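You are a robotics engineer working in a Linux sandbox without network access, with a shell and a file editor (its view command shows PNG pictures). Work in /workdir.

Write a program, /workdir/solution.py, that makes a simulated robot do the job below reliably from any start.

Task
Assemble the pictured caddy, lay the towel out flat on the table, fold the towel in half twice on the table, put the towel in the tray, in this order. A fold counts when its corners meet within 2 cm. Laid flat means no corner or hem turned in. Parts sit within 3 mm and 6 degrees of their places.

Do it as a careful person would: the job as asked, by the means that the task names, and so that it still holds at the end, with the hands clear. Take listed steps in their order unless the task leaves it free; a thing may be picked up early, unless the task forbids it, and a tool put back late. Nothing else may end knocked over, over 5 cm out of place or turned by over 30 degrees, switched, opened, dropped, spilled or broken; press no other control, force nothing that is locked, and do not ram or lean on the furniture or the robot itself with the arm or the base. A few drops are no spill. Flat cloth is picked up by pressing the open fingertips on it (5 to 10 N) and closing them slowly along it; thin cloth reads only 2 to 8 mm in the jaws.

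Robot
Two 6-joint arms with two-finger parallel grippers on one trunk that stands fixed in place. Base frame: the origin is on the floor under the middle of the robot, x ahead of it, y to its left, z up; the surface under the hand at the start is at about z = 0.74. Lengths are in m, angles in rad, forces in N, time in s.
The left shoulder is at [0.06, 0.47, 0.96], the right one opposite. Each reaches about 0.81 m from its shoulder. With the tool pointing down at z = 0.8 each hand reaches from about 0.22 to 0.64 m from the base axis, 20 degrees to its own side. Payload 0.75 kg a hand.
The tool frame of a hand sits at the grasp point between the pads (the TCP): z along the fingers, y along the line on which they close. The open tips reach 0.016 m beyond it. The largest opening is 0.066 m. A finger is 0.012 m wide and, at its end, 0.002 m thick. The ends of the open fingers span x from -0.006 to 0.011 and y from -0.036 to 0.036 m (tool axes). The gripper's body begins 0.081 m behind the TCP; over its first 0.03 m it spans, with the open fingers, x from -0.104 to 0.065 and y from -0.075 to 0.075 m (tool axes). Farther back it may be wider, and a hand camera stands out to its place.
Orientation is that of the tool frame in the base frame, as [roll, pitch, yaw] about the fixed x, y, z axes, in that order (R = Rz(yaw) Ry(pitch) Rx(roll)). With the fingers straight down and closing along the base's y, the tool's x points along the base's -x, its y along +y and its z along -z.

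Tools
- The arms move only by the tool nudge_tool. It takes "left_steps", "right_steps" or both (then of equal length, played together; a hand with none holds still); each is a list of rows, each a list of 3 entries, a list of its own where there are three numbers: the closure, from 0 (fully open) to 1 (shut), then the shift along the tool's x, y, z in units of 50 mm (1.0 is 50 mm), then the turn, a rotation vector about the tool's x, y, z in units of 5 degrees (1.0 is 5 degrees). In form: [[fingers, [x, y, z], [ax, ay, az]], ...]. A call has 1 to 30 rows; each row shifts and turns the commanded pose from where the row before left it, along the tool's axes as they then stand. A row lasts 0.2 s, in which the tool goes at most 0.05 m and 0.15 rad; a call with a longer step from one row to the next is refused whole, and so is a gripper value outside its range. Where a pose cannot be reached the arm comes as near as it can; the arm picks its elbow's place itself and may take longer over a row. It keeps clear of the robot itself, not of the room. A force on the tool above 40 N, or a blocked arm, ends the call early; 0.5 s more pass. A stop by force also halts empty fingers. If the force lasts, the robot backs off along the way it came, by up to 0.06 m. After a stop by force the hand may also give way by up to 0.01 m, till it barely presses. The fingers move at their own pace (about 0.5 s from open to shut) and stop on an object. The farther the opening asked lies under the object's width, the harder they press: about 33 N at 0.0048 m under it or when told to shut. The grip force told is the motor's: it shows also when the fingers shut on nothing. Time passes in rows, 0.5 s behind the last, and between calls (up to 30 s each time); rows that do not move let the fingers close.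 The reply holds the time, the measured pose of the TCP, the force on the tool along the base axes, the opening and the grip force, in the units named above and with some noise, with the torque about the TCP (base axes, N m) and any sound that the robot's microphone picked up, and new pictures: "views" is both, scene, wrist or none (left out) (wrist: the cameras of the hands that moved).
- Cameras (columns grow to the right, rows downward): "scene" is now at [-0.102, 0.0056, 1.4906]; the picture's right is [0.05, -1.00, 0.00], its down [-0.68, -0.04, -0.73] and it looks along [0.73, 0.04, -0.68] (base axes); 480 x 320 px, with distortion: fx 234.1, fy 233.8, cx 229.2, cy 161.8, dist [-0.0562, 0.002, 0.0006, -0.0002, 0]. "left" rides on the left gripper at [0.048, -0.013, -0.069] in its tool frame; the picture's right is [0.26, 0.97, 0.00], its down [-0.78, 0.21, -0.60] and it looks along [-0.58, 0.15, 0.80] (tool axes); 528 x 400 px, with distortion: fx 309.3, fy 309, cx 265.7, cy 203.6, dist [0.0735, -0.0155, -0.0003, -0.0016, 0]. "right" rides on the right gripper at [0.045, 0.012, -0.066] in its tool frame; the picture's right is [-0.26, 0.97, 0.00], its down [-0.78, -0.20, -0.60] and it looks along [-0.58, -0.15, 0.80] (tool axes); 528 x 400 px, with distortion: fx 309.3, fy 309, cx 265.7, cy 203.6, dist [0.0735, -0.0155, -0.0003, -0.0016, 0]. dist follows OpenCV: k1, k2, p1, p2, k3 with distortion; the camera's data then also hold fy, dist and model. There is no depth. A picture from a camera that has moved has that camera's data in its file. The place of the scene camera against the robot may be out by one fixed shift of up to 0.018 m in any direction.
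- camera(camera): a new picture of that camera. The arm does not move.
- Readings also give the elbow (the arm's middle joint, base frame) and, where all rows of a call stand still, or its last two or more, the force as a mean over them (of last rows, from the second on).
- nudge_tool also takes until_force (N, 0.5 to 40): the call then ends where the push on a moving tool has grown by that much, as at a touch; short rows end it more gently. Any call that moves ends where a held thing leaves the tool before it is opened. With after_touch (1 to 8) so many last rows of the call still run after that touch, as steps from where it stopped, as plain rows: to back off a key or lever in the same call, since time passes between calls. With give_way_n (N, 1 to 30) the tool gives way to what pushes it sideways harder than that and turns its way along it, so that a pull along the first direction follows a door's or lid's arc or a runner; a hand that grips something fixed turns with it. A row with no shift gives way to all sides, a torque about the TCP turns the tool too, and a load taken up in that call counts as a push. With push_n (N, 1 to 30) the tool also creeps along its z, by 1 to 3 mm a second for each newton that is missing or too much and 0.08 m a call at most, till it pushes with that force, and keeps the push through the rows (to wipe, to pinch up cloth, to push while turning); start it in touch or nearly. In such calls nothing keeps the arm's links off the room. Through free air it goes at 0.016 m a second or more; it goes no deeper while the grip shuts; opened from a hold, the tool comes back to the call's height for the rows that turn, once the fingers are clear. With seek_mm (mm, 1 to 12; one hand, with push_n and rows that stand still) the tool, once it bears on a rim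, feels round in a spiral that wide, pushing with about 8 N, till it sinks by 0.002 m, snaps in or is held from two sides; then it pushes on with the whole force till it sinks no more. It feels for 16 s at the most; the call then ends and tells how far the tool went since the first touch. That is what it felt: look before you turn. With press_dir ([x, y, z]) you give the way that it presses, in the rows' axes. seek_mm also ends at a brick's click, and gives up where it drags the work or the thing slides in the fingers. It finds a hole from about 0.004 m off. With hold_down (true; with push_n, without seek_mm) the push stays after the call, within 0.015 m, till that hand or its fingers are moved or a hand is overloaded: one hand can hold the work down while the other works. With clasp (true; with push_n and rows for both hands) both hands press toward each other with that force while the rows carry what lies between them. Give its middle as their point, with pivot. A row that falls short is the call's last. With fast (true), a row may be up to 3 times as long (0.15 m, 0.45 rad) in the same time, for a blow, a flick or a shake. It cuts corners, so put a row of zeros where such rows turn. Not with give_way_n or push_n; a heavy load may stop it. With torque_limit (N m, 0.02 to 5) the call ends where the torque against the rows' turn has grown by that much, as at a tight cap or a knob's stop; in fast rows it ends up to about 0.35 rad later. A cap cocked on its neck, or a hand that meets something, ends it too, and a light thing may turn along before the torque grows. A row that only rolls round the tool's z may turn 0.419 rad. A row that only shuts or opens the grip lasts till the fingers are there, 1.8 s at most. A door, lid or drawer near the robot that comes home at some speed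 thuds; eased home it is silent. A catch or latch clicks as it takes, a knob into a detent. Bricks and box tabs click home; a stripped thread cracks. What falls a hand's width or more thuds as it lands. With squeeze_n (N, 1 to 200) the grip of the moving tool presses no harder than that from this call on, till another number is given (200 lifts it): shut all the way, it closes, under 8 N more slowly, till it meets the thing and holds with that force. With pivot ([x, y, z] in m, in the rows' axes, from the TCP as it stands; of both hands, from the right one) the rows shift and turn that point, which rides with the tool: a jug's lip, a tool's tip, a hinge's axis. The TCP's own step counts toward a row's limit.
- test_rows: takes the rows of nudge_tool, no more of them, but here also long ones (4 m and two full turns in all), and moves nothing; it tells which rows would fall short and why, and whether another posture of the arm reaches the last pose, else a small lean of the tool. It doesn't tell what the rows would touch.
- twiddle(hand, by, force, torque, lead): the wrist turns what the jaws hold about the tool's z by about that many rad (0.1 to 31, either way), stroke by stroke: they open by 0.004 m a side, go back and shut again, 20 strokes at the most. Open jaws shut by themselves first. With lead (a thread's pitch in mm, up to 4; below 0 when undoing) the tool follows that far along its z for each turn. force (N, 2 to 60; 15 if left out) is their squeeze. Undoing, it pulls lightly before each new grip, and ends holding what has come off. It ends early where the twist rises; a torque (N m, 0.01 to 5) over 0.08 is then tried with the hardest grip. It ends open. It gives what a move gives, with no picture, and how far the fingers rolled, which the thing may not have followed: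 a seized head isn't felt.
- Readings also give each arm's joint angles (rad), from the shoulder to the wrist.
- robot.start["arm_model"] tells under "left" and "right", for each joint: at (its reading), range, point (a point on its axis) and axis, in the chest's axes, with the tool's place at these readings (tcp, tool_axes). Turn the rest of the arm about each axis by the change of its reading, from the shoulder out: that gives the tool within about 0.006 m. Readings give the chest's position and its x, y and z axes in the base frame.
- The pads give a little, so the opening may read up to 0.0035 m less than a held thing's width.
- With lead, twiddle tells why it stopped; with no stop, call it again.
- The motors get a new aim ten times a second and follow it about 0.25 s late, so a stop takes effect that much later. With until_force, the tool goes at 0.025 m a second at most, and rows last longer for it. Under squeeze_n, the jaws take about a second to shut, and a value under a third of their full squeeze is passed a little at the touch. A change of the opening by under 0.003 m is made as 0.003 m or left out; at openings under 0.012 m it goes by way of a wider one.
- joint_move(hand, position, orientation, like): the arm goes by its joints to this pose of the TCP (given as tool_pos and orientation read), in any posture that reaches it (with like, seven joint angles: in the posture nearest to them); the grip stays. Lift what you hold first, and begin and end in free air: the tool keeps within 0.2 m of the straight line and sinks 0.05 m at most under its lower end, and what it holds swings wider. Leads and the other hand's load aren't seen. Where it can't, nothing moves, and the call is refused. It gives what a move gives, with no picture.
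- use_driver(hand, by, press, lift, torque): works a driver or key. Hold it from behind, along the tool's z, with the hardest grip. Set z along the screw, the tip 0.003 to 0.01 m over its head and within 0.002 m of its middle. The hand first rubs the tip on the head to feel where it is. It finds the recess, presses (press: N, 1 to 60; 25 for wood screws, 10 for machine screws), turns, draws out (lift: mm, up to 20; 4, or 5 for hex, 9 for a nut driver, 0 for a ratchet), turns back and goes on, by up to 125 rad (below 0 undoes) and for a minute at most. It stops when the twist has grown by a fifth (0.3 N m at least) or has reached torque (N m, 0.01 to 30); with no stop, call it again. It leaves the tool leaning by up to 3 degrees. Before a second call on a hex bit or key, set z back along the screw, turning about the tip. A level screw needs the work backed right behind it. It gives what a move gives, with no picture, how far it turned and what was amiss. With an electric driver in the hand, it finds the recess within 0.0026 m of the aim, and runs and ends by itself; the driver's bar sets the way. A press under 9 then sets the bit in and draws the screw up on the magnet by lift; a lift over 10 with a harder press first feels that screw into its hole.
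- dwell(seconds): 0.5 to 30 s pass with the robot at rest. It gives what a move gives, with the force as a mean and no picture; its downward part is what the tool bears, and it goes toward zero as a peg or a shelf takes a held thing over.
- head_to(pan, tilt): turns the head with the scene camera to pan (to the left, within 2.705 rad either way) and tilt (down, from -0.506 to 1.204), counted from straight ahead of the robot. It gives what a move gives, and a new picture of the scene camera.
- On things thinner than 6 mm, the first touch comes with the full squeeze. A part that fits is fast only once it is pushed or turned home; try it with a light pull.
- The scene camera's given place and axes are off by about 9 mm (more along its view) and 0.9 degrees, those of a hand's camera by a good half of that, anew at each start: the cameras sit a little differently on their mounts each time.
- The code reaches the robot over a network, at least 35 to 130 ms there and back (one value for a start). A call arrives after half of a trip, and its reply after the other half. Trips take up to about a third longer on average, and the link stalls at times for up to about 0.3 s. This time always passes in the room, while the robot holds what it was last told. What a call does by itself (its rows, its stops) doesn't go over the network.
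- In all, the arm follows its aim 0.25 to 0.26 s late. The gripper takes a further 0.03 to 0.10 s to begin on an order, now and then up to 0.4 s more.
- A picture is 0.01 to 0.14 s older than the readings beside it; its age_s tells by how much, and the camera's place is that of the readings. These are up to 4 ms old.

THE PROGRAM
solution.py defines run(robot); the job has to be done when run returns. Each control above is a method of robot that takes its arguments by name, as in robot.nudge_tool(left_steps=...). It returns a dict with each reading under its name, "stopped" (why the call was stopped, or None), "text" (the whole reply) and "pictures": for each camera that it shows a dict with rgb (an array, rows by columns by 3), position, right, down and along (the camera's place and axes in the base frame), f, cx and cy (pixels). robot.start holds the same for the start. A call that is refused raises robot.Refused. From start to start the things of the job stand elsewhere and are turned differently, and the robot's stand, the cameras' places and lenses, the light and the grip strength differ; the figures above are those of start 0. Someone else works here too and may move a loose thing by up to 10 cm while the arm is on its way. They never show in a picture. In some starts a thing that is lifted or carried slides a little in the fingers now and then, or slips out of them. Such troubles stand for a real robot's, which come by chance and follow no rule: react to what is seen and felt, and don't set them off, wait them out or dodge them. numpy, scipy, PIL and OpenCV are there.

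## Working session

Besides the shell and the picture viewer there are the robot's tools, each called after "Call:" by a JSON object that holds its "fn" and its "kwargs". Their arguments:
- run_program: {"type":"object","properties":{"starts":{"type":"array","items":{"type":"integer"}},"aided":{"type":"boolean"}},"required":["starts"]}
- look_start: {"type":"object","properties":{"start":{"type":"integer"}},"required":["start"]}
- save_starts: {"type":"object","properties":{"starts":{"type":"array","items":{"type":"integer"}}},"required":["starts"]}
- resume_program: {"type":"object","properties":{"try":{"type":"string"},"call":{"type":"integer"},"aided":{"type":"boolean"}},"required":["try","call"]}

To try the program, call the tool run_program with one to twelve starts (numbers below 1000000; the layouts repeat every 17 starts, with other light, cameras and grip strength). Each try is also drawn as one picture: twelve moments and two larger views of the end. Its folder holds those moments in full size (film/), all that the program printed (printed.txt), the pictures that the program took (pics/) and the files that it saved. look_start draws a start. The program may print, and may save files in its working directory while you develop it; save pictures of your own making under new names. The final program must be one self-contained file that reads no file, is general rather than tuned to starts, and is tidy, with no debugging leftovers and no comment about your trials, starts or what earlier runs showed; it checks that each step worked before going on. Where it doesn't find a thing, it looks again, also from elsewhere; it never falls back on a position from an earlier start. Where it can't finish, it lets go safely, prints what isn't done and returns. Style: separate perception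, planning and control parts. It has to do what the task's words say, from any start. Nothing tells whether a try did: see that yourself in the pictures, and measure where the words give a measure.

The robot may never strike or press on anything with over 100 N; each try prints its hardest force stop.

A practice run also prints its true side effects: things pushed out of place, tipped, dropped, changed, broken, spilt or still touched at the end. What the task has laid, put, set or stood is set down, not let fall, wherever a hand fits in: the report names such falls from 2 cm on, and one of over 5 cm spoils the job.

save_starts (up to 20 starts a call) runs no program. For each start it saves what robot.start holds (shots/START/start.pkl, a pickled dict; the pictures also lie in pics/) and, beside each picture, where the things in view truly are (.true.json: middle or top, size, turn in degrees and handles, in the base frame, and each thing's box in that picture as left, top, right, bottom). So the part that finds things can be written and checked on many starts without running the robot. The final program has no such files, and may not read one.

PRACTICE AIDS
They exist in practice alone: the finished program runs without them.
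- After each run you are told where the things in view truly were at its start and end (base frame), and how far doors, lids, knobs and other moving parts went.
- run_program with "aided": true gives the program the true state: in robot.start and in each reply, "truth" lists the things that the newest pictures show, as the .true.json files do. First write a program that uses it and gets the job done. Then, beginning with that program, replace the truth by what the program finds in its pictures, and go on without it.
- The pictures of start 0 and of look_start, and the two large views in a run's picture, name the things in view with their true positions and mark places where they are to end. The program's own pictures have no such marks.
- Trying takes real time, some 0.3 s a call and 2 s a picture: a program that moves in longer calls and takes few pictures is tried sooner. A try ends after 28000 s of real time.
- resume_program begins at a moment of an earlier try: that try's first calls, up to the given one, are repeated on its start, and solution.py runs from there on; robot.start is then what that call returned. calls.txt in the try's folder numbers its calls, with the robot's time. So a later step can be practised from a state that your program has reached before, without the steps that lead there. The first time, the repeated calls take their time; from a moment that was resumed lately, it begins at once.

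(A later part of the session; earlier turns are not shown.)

```bash
cd /workdir && ls && wc -l src/*
```

```text
dev
pics
runs
shots
solution.py
src
start0
view
    25 src/00_head.py
   170 src/10_geometry.py
   403 src/20_fit.py
   143 src/22_things.py
   109 src/23_parts.py
   194 src/24_cloth.py
   136 src/30_planning.py
    22 src/32_lane.py
   123 src/34_grasps.py
   242 src/40_control.py
    92 src/42_cloth.py
    65 src/50_task.py
   197 src/52_caddy.py
   362 src/54_towel.py
  2283 total
```

```bash
cd /workdir && cat src/00_head* src/10_geometry* src/34_grasps.py
```

```text
"""Assemble the sink caddy, lay the towel flat, fold it twice and put it in the tray.

The program has five parts: geometry, perception, planning, control and the task itself.
All poses are 4 x 4 matrices in the base frame; lengths are in m, angles in rad.
"""
import contextlib
import itertools

import cv2
import numpy as np
from scipy.ndimage import gaussian_filter1d, minimum_filter1d
from scipy.spatial.transform import Rotation

TABLE = 0.74        # height of the table top
FINGER_TIP = 0.016  # from the TCP to the ends of the fingers
OPENING = 0.066     # largest opening of a gripper
UP = np.array([0.0, 0.0, 1.0])


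class Failure(Exception):
    """A step of the job did not work."""


class Stopped(Failure):
    """A move ended early."""
# ======================================================================================
# Geometry: poses and the kinematics of the arms
# ======================================================================================

def unit(vector):
    vector = np.asarray(vector, float)
    return vector / np.maximum(np.linalg.norm(vector, axis=-1, keepdims=True), 1e-12)


def length(vector):
    return float(np.linalg.norm(vector))


def wrap(angle, period=2 * np.pi):
    return (angle + period / 2) % period - period / 2


def heading(angle):
    return np.array([np.cos(angle), np.sin(angle), 0.0])


def bearing(vector):
    return float(np.arctan2(vector[1], vector[0]))


def point(xy, z):
    return np.array([xy[0], xy[1], z], float)


def rot_y(angle):
    c, s = np.cos(angle), np.sin(angle)
    return np.array([[c, 0, s], [0, 1, 0], [-s, 0, c]])


def rot_z(angle):
    c, s = np.cos(angle), np.sin(angle)
    return np.array([[c, -s, 0], [s, c, 0], [0, 0, 1]])


def turn(vector):
    return cv2.Rodrigues(np.array(vector, float))[0]


def turn_vector(rotation):
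    return cv2.Rodrigues(np.ascontiguousarray(rotation))[0].ravel()


def pose(rotation=np.eye(3), position=(0, 0, 0)):
    matrix = np.eye(4)
    matrix[:3, :3], matrix[:3, 3] = rotation, position
    return matrix


def small_pose(values):
    """The pose for a rotation vector followed by a shift."""
    return pose(turn(values[:3]), values[3:])


def inverse(frame):
    return pose(frame[:3, :3].T, -frame[:3, :3].T @ frame[:3, 3])


def apply(frame, points):
    return np.asarray(points, float) @ frame[:3, :3].T + frame[:3, 3]


def shifted(frame, shift):
    return pose(frame[:3, :3], frame[:3, 3] + shift)


def separation(a, b):
    """Distance and angle between two poses."""
    return length(a[:3, 3] - b[:3, 3]), length(turn_vector(a[:3, :3].T @ b[:3, :3]))


def blend(a, b, share):
    rotation = a[:3, :3] @ turn(share * turn_vector(a[:3, :3].T @ b[:3, :3]))
    return pose(rotation, a[:3, 3] + share * (b[:3, 3] - a[:3, 3]))


def pointing_down(yaw, lean=0.0, toward=0.0):
    """Tool rotation with the fingers down, closing across the heading `yaw`; the fingers are
    then tipped by `lean` to point toward the heading `toward`."""
    return turn(lean * heading(toward - np.pi / 2)) @ rot_z(yaw) @ np.diag([-1.0, 1.0, -1.0])


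UPPER_ARM = np.array([0.06, 0.0, 0.3])
FOREARM = 0.3
WRIST_TO_TCP = 0.1997
JOINT_LOW = np.array([-3.0, -1.78, 0.06, -2.95, -1.78, -2.98])
JOINT_HIGH = np.array([3.0, 1.19, 3.07, 2.95, 2.16, 2.98])
FULL_STRETCH = 0.602  # longest distance from shoulder to wrist that is used


def links(joints):
    """Rotations of the upper arm, forearm and tool; places of the elbow, wrist and TCP."""
    upper = rot_z(joints[0]) @ rot_y(joints[1])
    fore = upper @ rot_y(joints[2])
    tool = fore @ rot_z(joints[3]) @ rot_y(joints[4]) @ rot_z(joints[5])
    elbow = upper @ UPPER_ARM
    wrist = elbow + FOREARM * fore[:, 2]
    return (upper, fore, tool), (elbow, wrist, wrist + WRIST_TO_TCP * tool[:, 2])


def forward(joints):
    """The tool's pose, seen from the shoulder."""
    rotations, places = links(joints)
    return pose(rotations[2], places[2])


def backward(tool, near=None, stretch=FULL_STRETCH):
    """Joint angles for a tool pose seen from the shoulder, or None if it is too far."""
    wrist = tool[:3, 3] - WRIST_TO_TCP * tool[:3, 2]
    span, upper = length(wrist), length(UPPER_ARM)
    if not 0.12 < span < stretch:
        return None
    waist, slope = bearing(wrist), np.arccos(wrist[2] / span)
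    shoulder = (slope - np.arccos((upper**2 + span**2 - FOREARM**2) / (2 * upper * span))
                - np.arctan2(UPPER_ARM[0], UPPER_ARM[2]))
    fore = slope + np.arccos((FOREARM**2 + span**2 - upper**2) / (2 * FOREARM * span))
    m = (rot_z(waist) @ rot_y(fore)).T @ tool[:3, :3]
    joints = np.array([waist, shoulder, fore - shoulder, np.arctan2(m[1, 2], m[0, 2]),
                       np.arccos(np.clip(m[2, 2], -1, 1)), np.arctan2(m[2, 1], -m[2, 0])])
    if near is None:
        return joints
    flipped = joints * [1, 1, 1, 1, -1, 1] + [0, 0, 0, np.pi, 0, np.pi]
    return near + min((wrap(q - near) for q in (joints, flipped)), key=length)


def joint_axes(joints):
    """Each joint's axis and a point on it, seen from the shoulder."""
    (upper, fore, tool), (elbow, wrist, _) = links(joints)
    axes = [UP, upper[:, 1], upper[:, 1], fore[:, 2], (fore @ rot_z(joints[3]))[:, 1], tool[:, 2]]
    return np.array(axes), np.array([np.zeros(3), np.zeros(3), elbow, wrist, wrist, wrist])


class Unknown:
    """Some numbers that are estimated from pictures, expected within `spread` of zero."""

    def __init__(self, *spread):
        self.spread = np.array(spread, float)
        self.value = np.zeros(len(spread))


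class ArmModel:
    """Where an arm's tool and camera truly are for given readings of its joints."""

    def __init__(self, side):
        self.shoulder = pose(position=(0.06, 0.47 if side == "left" else -0.47, 0.96))
        self.offsets = Unknown(0.01, 0.04, 0.04, 0.08, 0.05, 0.05)
        self.stand = Unknown(0.02, 0.02, 0.02, 0.006, 0.006, 0.012)
        self.mount = Unknown(0.01, 0.01, 0.008, 0.006, 0.006, 0.012)
        self.unknowns = [self.offsets, self.stand, self.mount]
        self.floor = lambda places: TABLE + 0.04  # the heights above which the gripper's body has to stay

    def base(self):
        return self.shoulder @ small_pose(self.stand.value)

    def tool(self, joints):
        return self.base() @ forward(joints + self.offsets.value)

    def solve(self, tool, near=None):
        """Joint readings that bring the tool to this pose, or None if there are none."""
        offsets = self.offsets.value
        joints = backward(inverse(self.base()) @ tool, None if near is None else near + offsets)
        if joints is None:
            return None
        joints = joints - offsets
        usable = ((joints > JOINT_LOW) & (joints < JOINT_HIGH)).all()
        return joints if usable and length(links(joints)[1][1]) < FULL_STRETCH else None
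# ======================================================================================
# Planning: how to hold, carry and set down the parts of the caddy
# ======================================================================================

class Part:
    """A part of the caddy. Its `seat` is given in the caddy's frame, and lies `sunk` below the
    rim round it. Each of its `grips` is a height on it and its width there."""

    def __init__(self, name, shape, seat, sunk, grips, is_round):
        self.name, self.shape, self.seat, self.sunk = name, shape, pose(position=seat), sunk
        self.grips, self.is_round = grips, is_round

    def twins(self, frame):
        """The poses in which the part looks as it does at this one."""
        return [frame @ pose(rot_z(spin)) for spin in np.linspace(0, 2 * np.pi, 24 if self.is_round else 2, endpoint=False)]

    def holds(self):
        """The ways to hold it, each with a cost, the part's pose in the tool frame and its width.
        The hand's camera sees more of a part that leans away from it."""
        pitches = np.arange(-2.2, 2.21, 0.1) if self.is_round else np.arange(-0.5, 0.51, 0.1)
        for (height, width), pitch in itertools.product(self.grips, pitches):
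            rotation = rot_y(-pitch) @ pointing_down(0.0)
            hold = pose(rotation, [0.003, 0, FINGER_TIP - GRIP_DEPTH] - height * rotation[:, 2])
            yield abs(pitch) * (1.0 if pitch > 0 else 2.0), hold, width


GRIP_DEPTH = 0.008  # how far the fingertips reach past the place at which they grip
PARTS = [Part("soap grid", GRID, (WELL_X, 0, CADDY_FLOOR), CADDY_TOP - CADDY_FLOOR, [(0.019, 0.056)], False),
         Part("cup", CUP, (RING_X, 0, CADDY_FLOOR), CADDY_TOP - CADDY_FLOOR, [(0.038, 0.052)], True),
         Part("soap", SOAP, (WELL_X, 0, CADDY_FLOOR + 0.02), 0.0, [(0.016, 0.044)], False),
         Part("brush", BRUSH, (RING_X, 0, CADDY_FLOOR + 0.003), 0.047, [(0.07, 0.026), (0.027, 0.038)], True)]
FACES = np.array([np.cos(rise) * heading(way) + np.sin(rise) * UP
                  for rise in (0, 0.47) for way in np.arange(16) * np.pi / 8] + [UP, -UP])


def opening_for(width):
    return min(OPENING, width + 0.022)


def gripper_points(opening):
    """Points all over the gripper, in the tool frame."""
    fingers = [[x, side * (opening / 2 + y), FINGER_TIP - up] for side in (1, -1)
               for up in (0, 0.008, 0.017, 0.028, 0.04, 0.055, 0.075)
               for x in np.linspace(-0.003 - 0.35 * up, 0.01 + 0.2 * up, 3) for y in (0, 0.003 + 0.42 * up)]
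    body = itertools.product(np.linspace(-0.104, 0.065, 7), np.linspace(-0.075, 0.075, 6), [-0.081])
    wrist = [circle(0.06, z)[::4] for z in (-0.15, -0.2)]
    return np.vstack([fingers, list(body), HOUSING, *wrist])


class Room:
    """The free space over the table and between some bodies."""

    def __init__(self, model, bodies):
        self.model, self.blocks = model, []
        for body in bodies:
            frame, points = body.pose(), np.vstack([body.shape.points, body.shape.points * [1, 1, 0]])
            normals = FACES @ frame[:3, :3].T
            self.blocks.append((normals, (points @ FACES.T).max(0) + normals @ frame[:3, 3]))

    def clearance(self, points):
        gaps = [(points @ normals.T - limits).max(1).min() for normals, limits in self.blocks]
        return min(points[:, 2].min() - TABLE, *gaps)

    def effort(self, tool, points):
        """How awkward it is to bring the gripper to a pose; infinite if it can't be done."""
        if abs(tool[2, 1]) > 0.35 or tool[2, 2] > -0.3:
            return np.inf
        joints = self.model.solve(tool)
        if not comfortable(joints) or self.model.solve(shifted(tool, 0.03 * UP)) is None:
            return np.inf
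        clearance = min(self.clearance(apply(tool, points - [0, 0, back])) for back in (0, 0.025))
        if clearance < 0.002:
            return np.inf
        return (0.1 * abs(joints[5]) + 0.2 * abs(joints[3]) + 1.5 * abs(tool[2, 1]) + 15 * max(0, stretch(joints) - 0.57)
                + 60 * max(0, 0.012 - clearance))

    def easiest(self, frames, hold, points):
        """The least effort for holding a part at one of some poses, and that pose."""
        return min(((self.effort(frame @ inverse(hold), points), frame) for frame in frames), key=lambda entry: entry[0])

    def transfer(self, part, start, goal):
        """The easiest way to take a part from one pose to another: the hold, the part's width in it,
        and the twins of the two poses that go with it. None if there is no way."""
        rolls = [0] if part.is_round else [0, -0.07, 0.07, -0.15, 0.15, -0.3, 0.3]
        pivot = pose(position=part.grips[0][0] * UP)
        starts = [twin @ pivot @ pose(turn([roll, 0, 0])) @ inverse(pivot) for twin in part.twins(start) for roll in rolls]
        least, best = np.inf, None
        for cost, hold, width in sorted(part.holds(), key=lambda entry: entry[0]):
            if cost < least:
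                points = gripper_points(opening_for(width))
                taking, taken = self.easiest(starts, hold, points)
                setting, put = self.easiest(part.twins(goal), hold, points) if cost + taking < least else (np.inf, None)
                if cost + taking + setting < least:
                    least, best = cost + taking + setting, (hold, width, taken, put)
        return best

    def stopover(self, part, start, goal, spots):
        """A transfer that lays a part down at one of some spots, from where it can go on to its goal."""
        tilts = [np.pi / 2 + 0.1 * (part.shape is BRUSH)] if part.is_round else [0.0]
        for spot, tilt, yaw in itertools.product(spots, tilts, np.pi + np.array([0, 1, -1, 2, -2, 3, -3]) * np.pi / 6):
            frame = lying(part.shape, spot, rot_z(yaw) @ rot_y(tilt), TABLE)
            if self.clearance(apply(frame, part.shape.points) + 0.03 * UP) > 0.025 and self.transfer(part, frame, goal):
                if plan := self.transfer(part, start, frame):
                    return plan
        raise Failure(f"the {part.name} is out of reach")

    def raised(self, joints, points, level):
        """A posture above this one in which the points on the tool are no lower than a level."""
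        tool = self.model.tool(joints)
        rise = max(0.0, level - apply(tool, points)[:, 2].min())
        inward = unit((self.model.shoulder - tool)[:3, 3] * [1, 1, 0])
        for drawn_in in np.arange(0, 0.06, 0.005):
            if (lifted := self.model.solve(shifted(tool, rise * UP + drawn_in * inward), joints)) is not None:
                return lifted
        raise Failure("the hand cannot be raised")

    def route(self, start, end, points):
        """Two postures, straight above the given ones, between which the arm can swing freely."""
        for level in TABLE + np.arange(0.03, 0.2, 0.01):
            ends = [self.raised(joints, points, level) for joints in (start, end)]
            if all(self.clearance(apply(self.model.tool(joints), points)) > 0.012 for joints in np.linspace(*ends, 20)):
                break
        return ends
```

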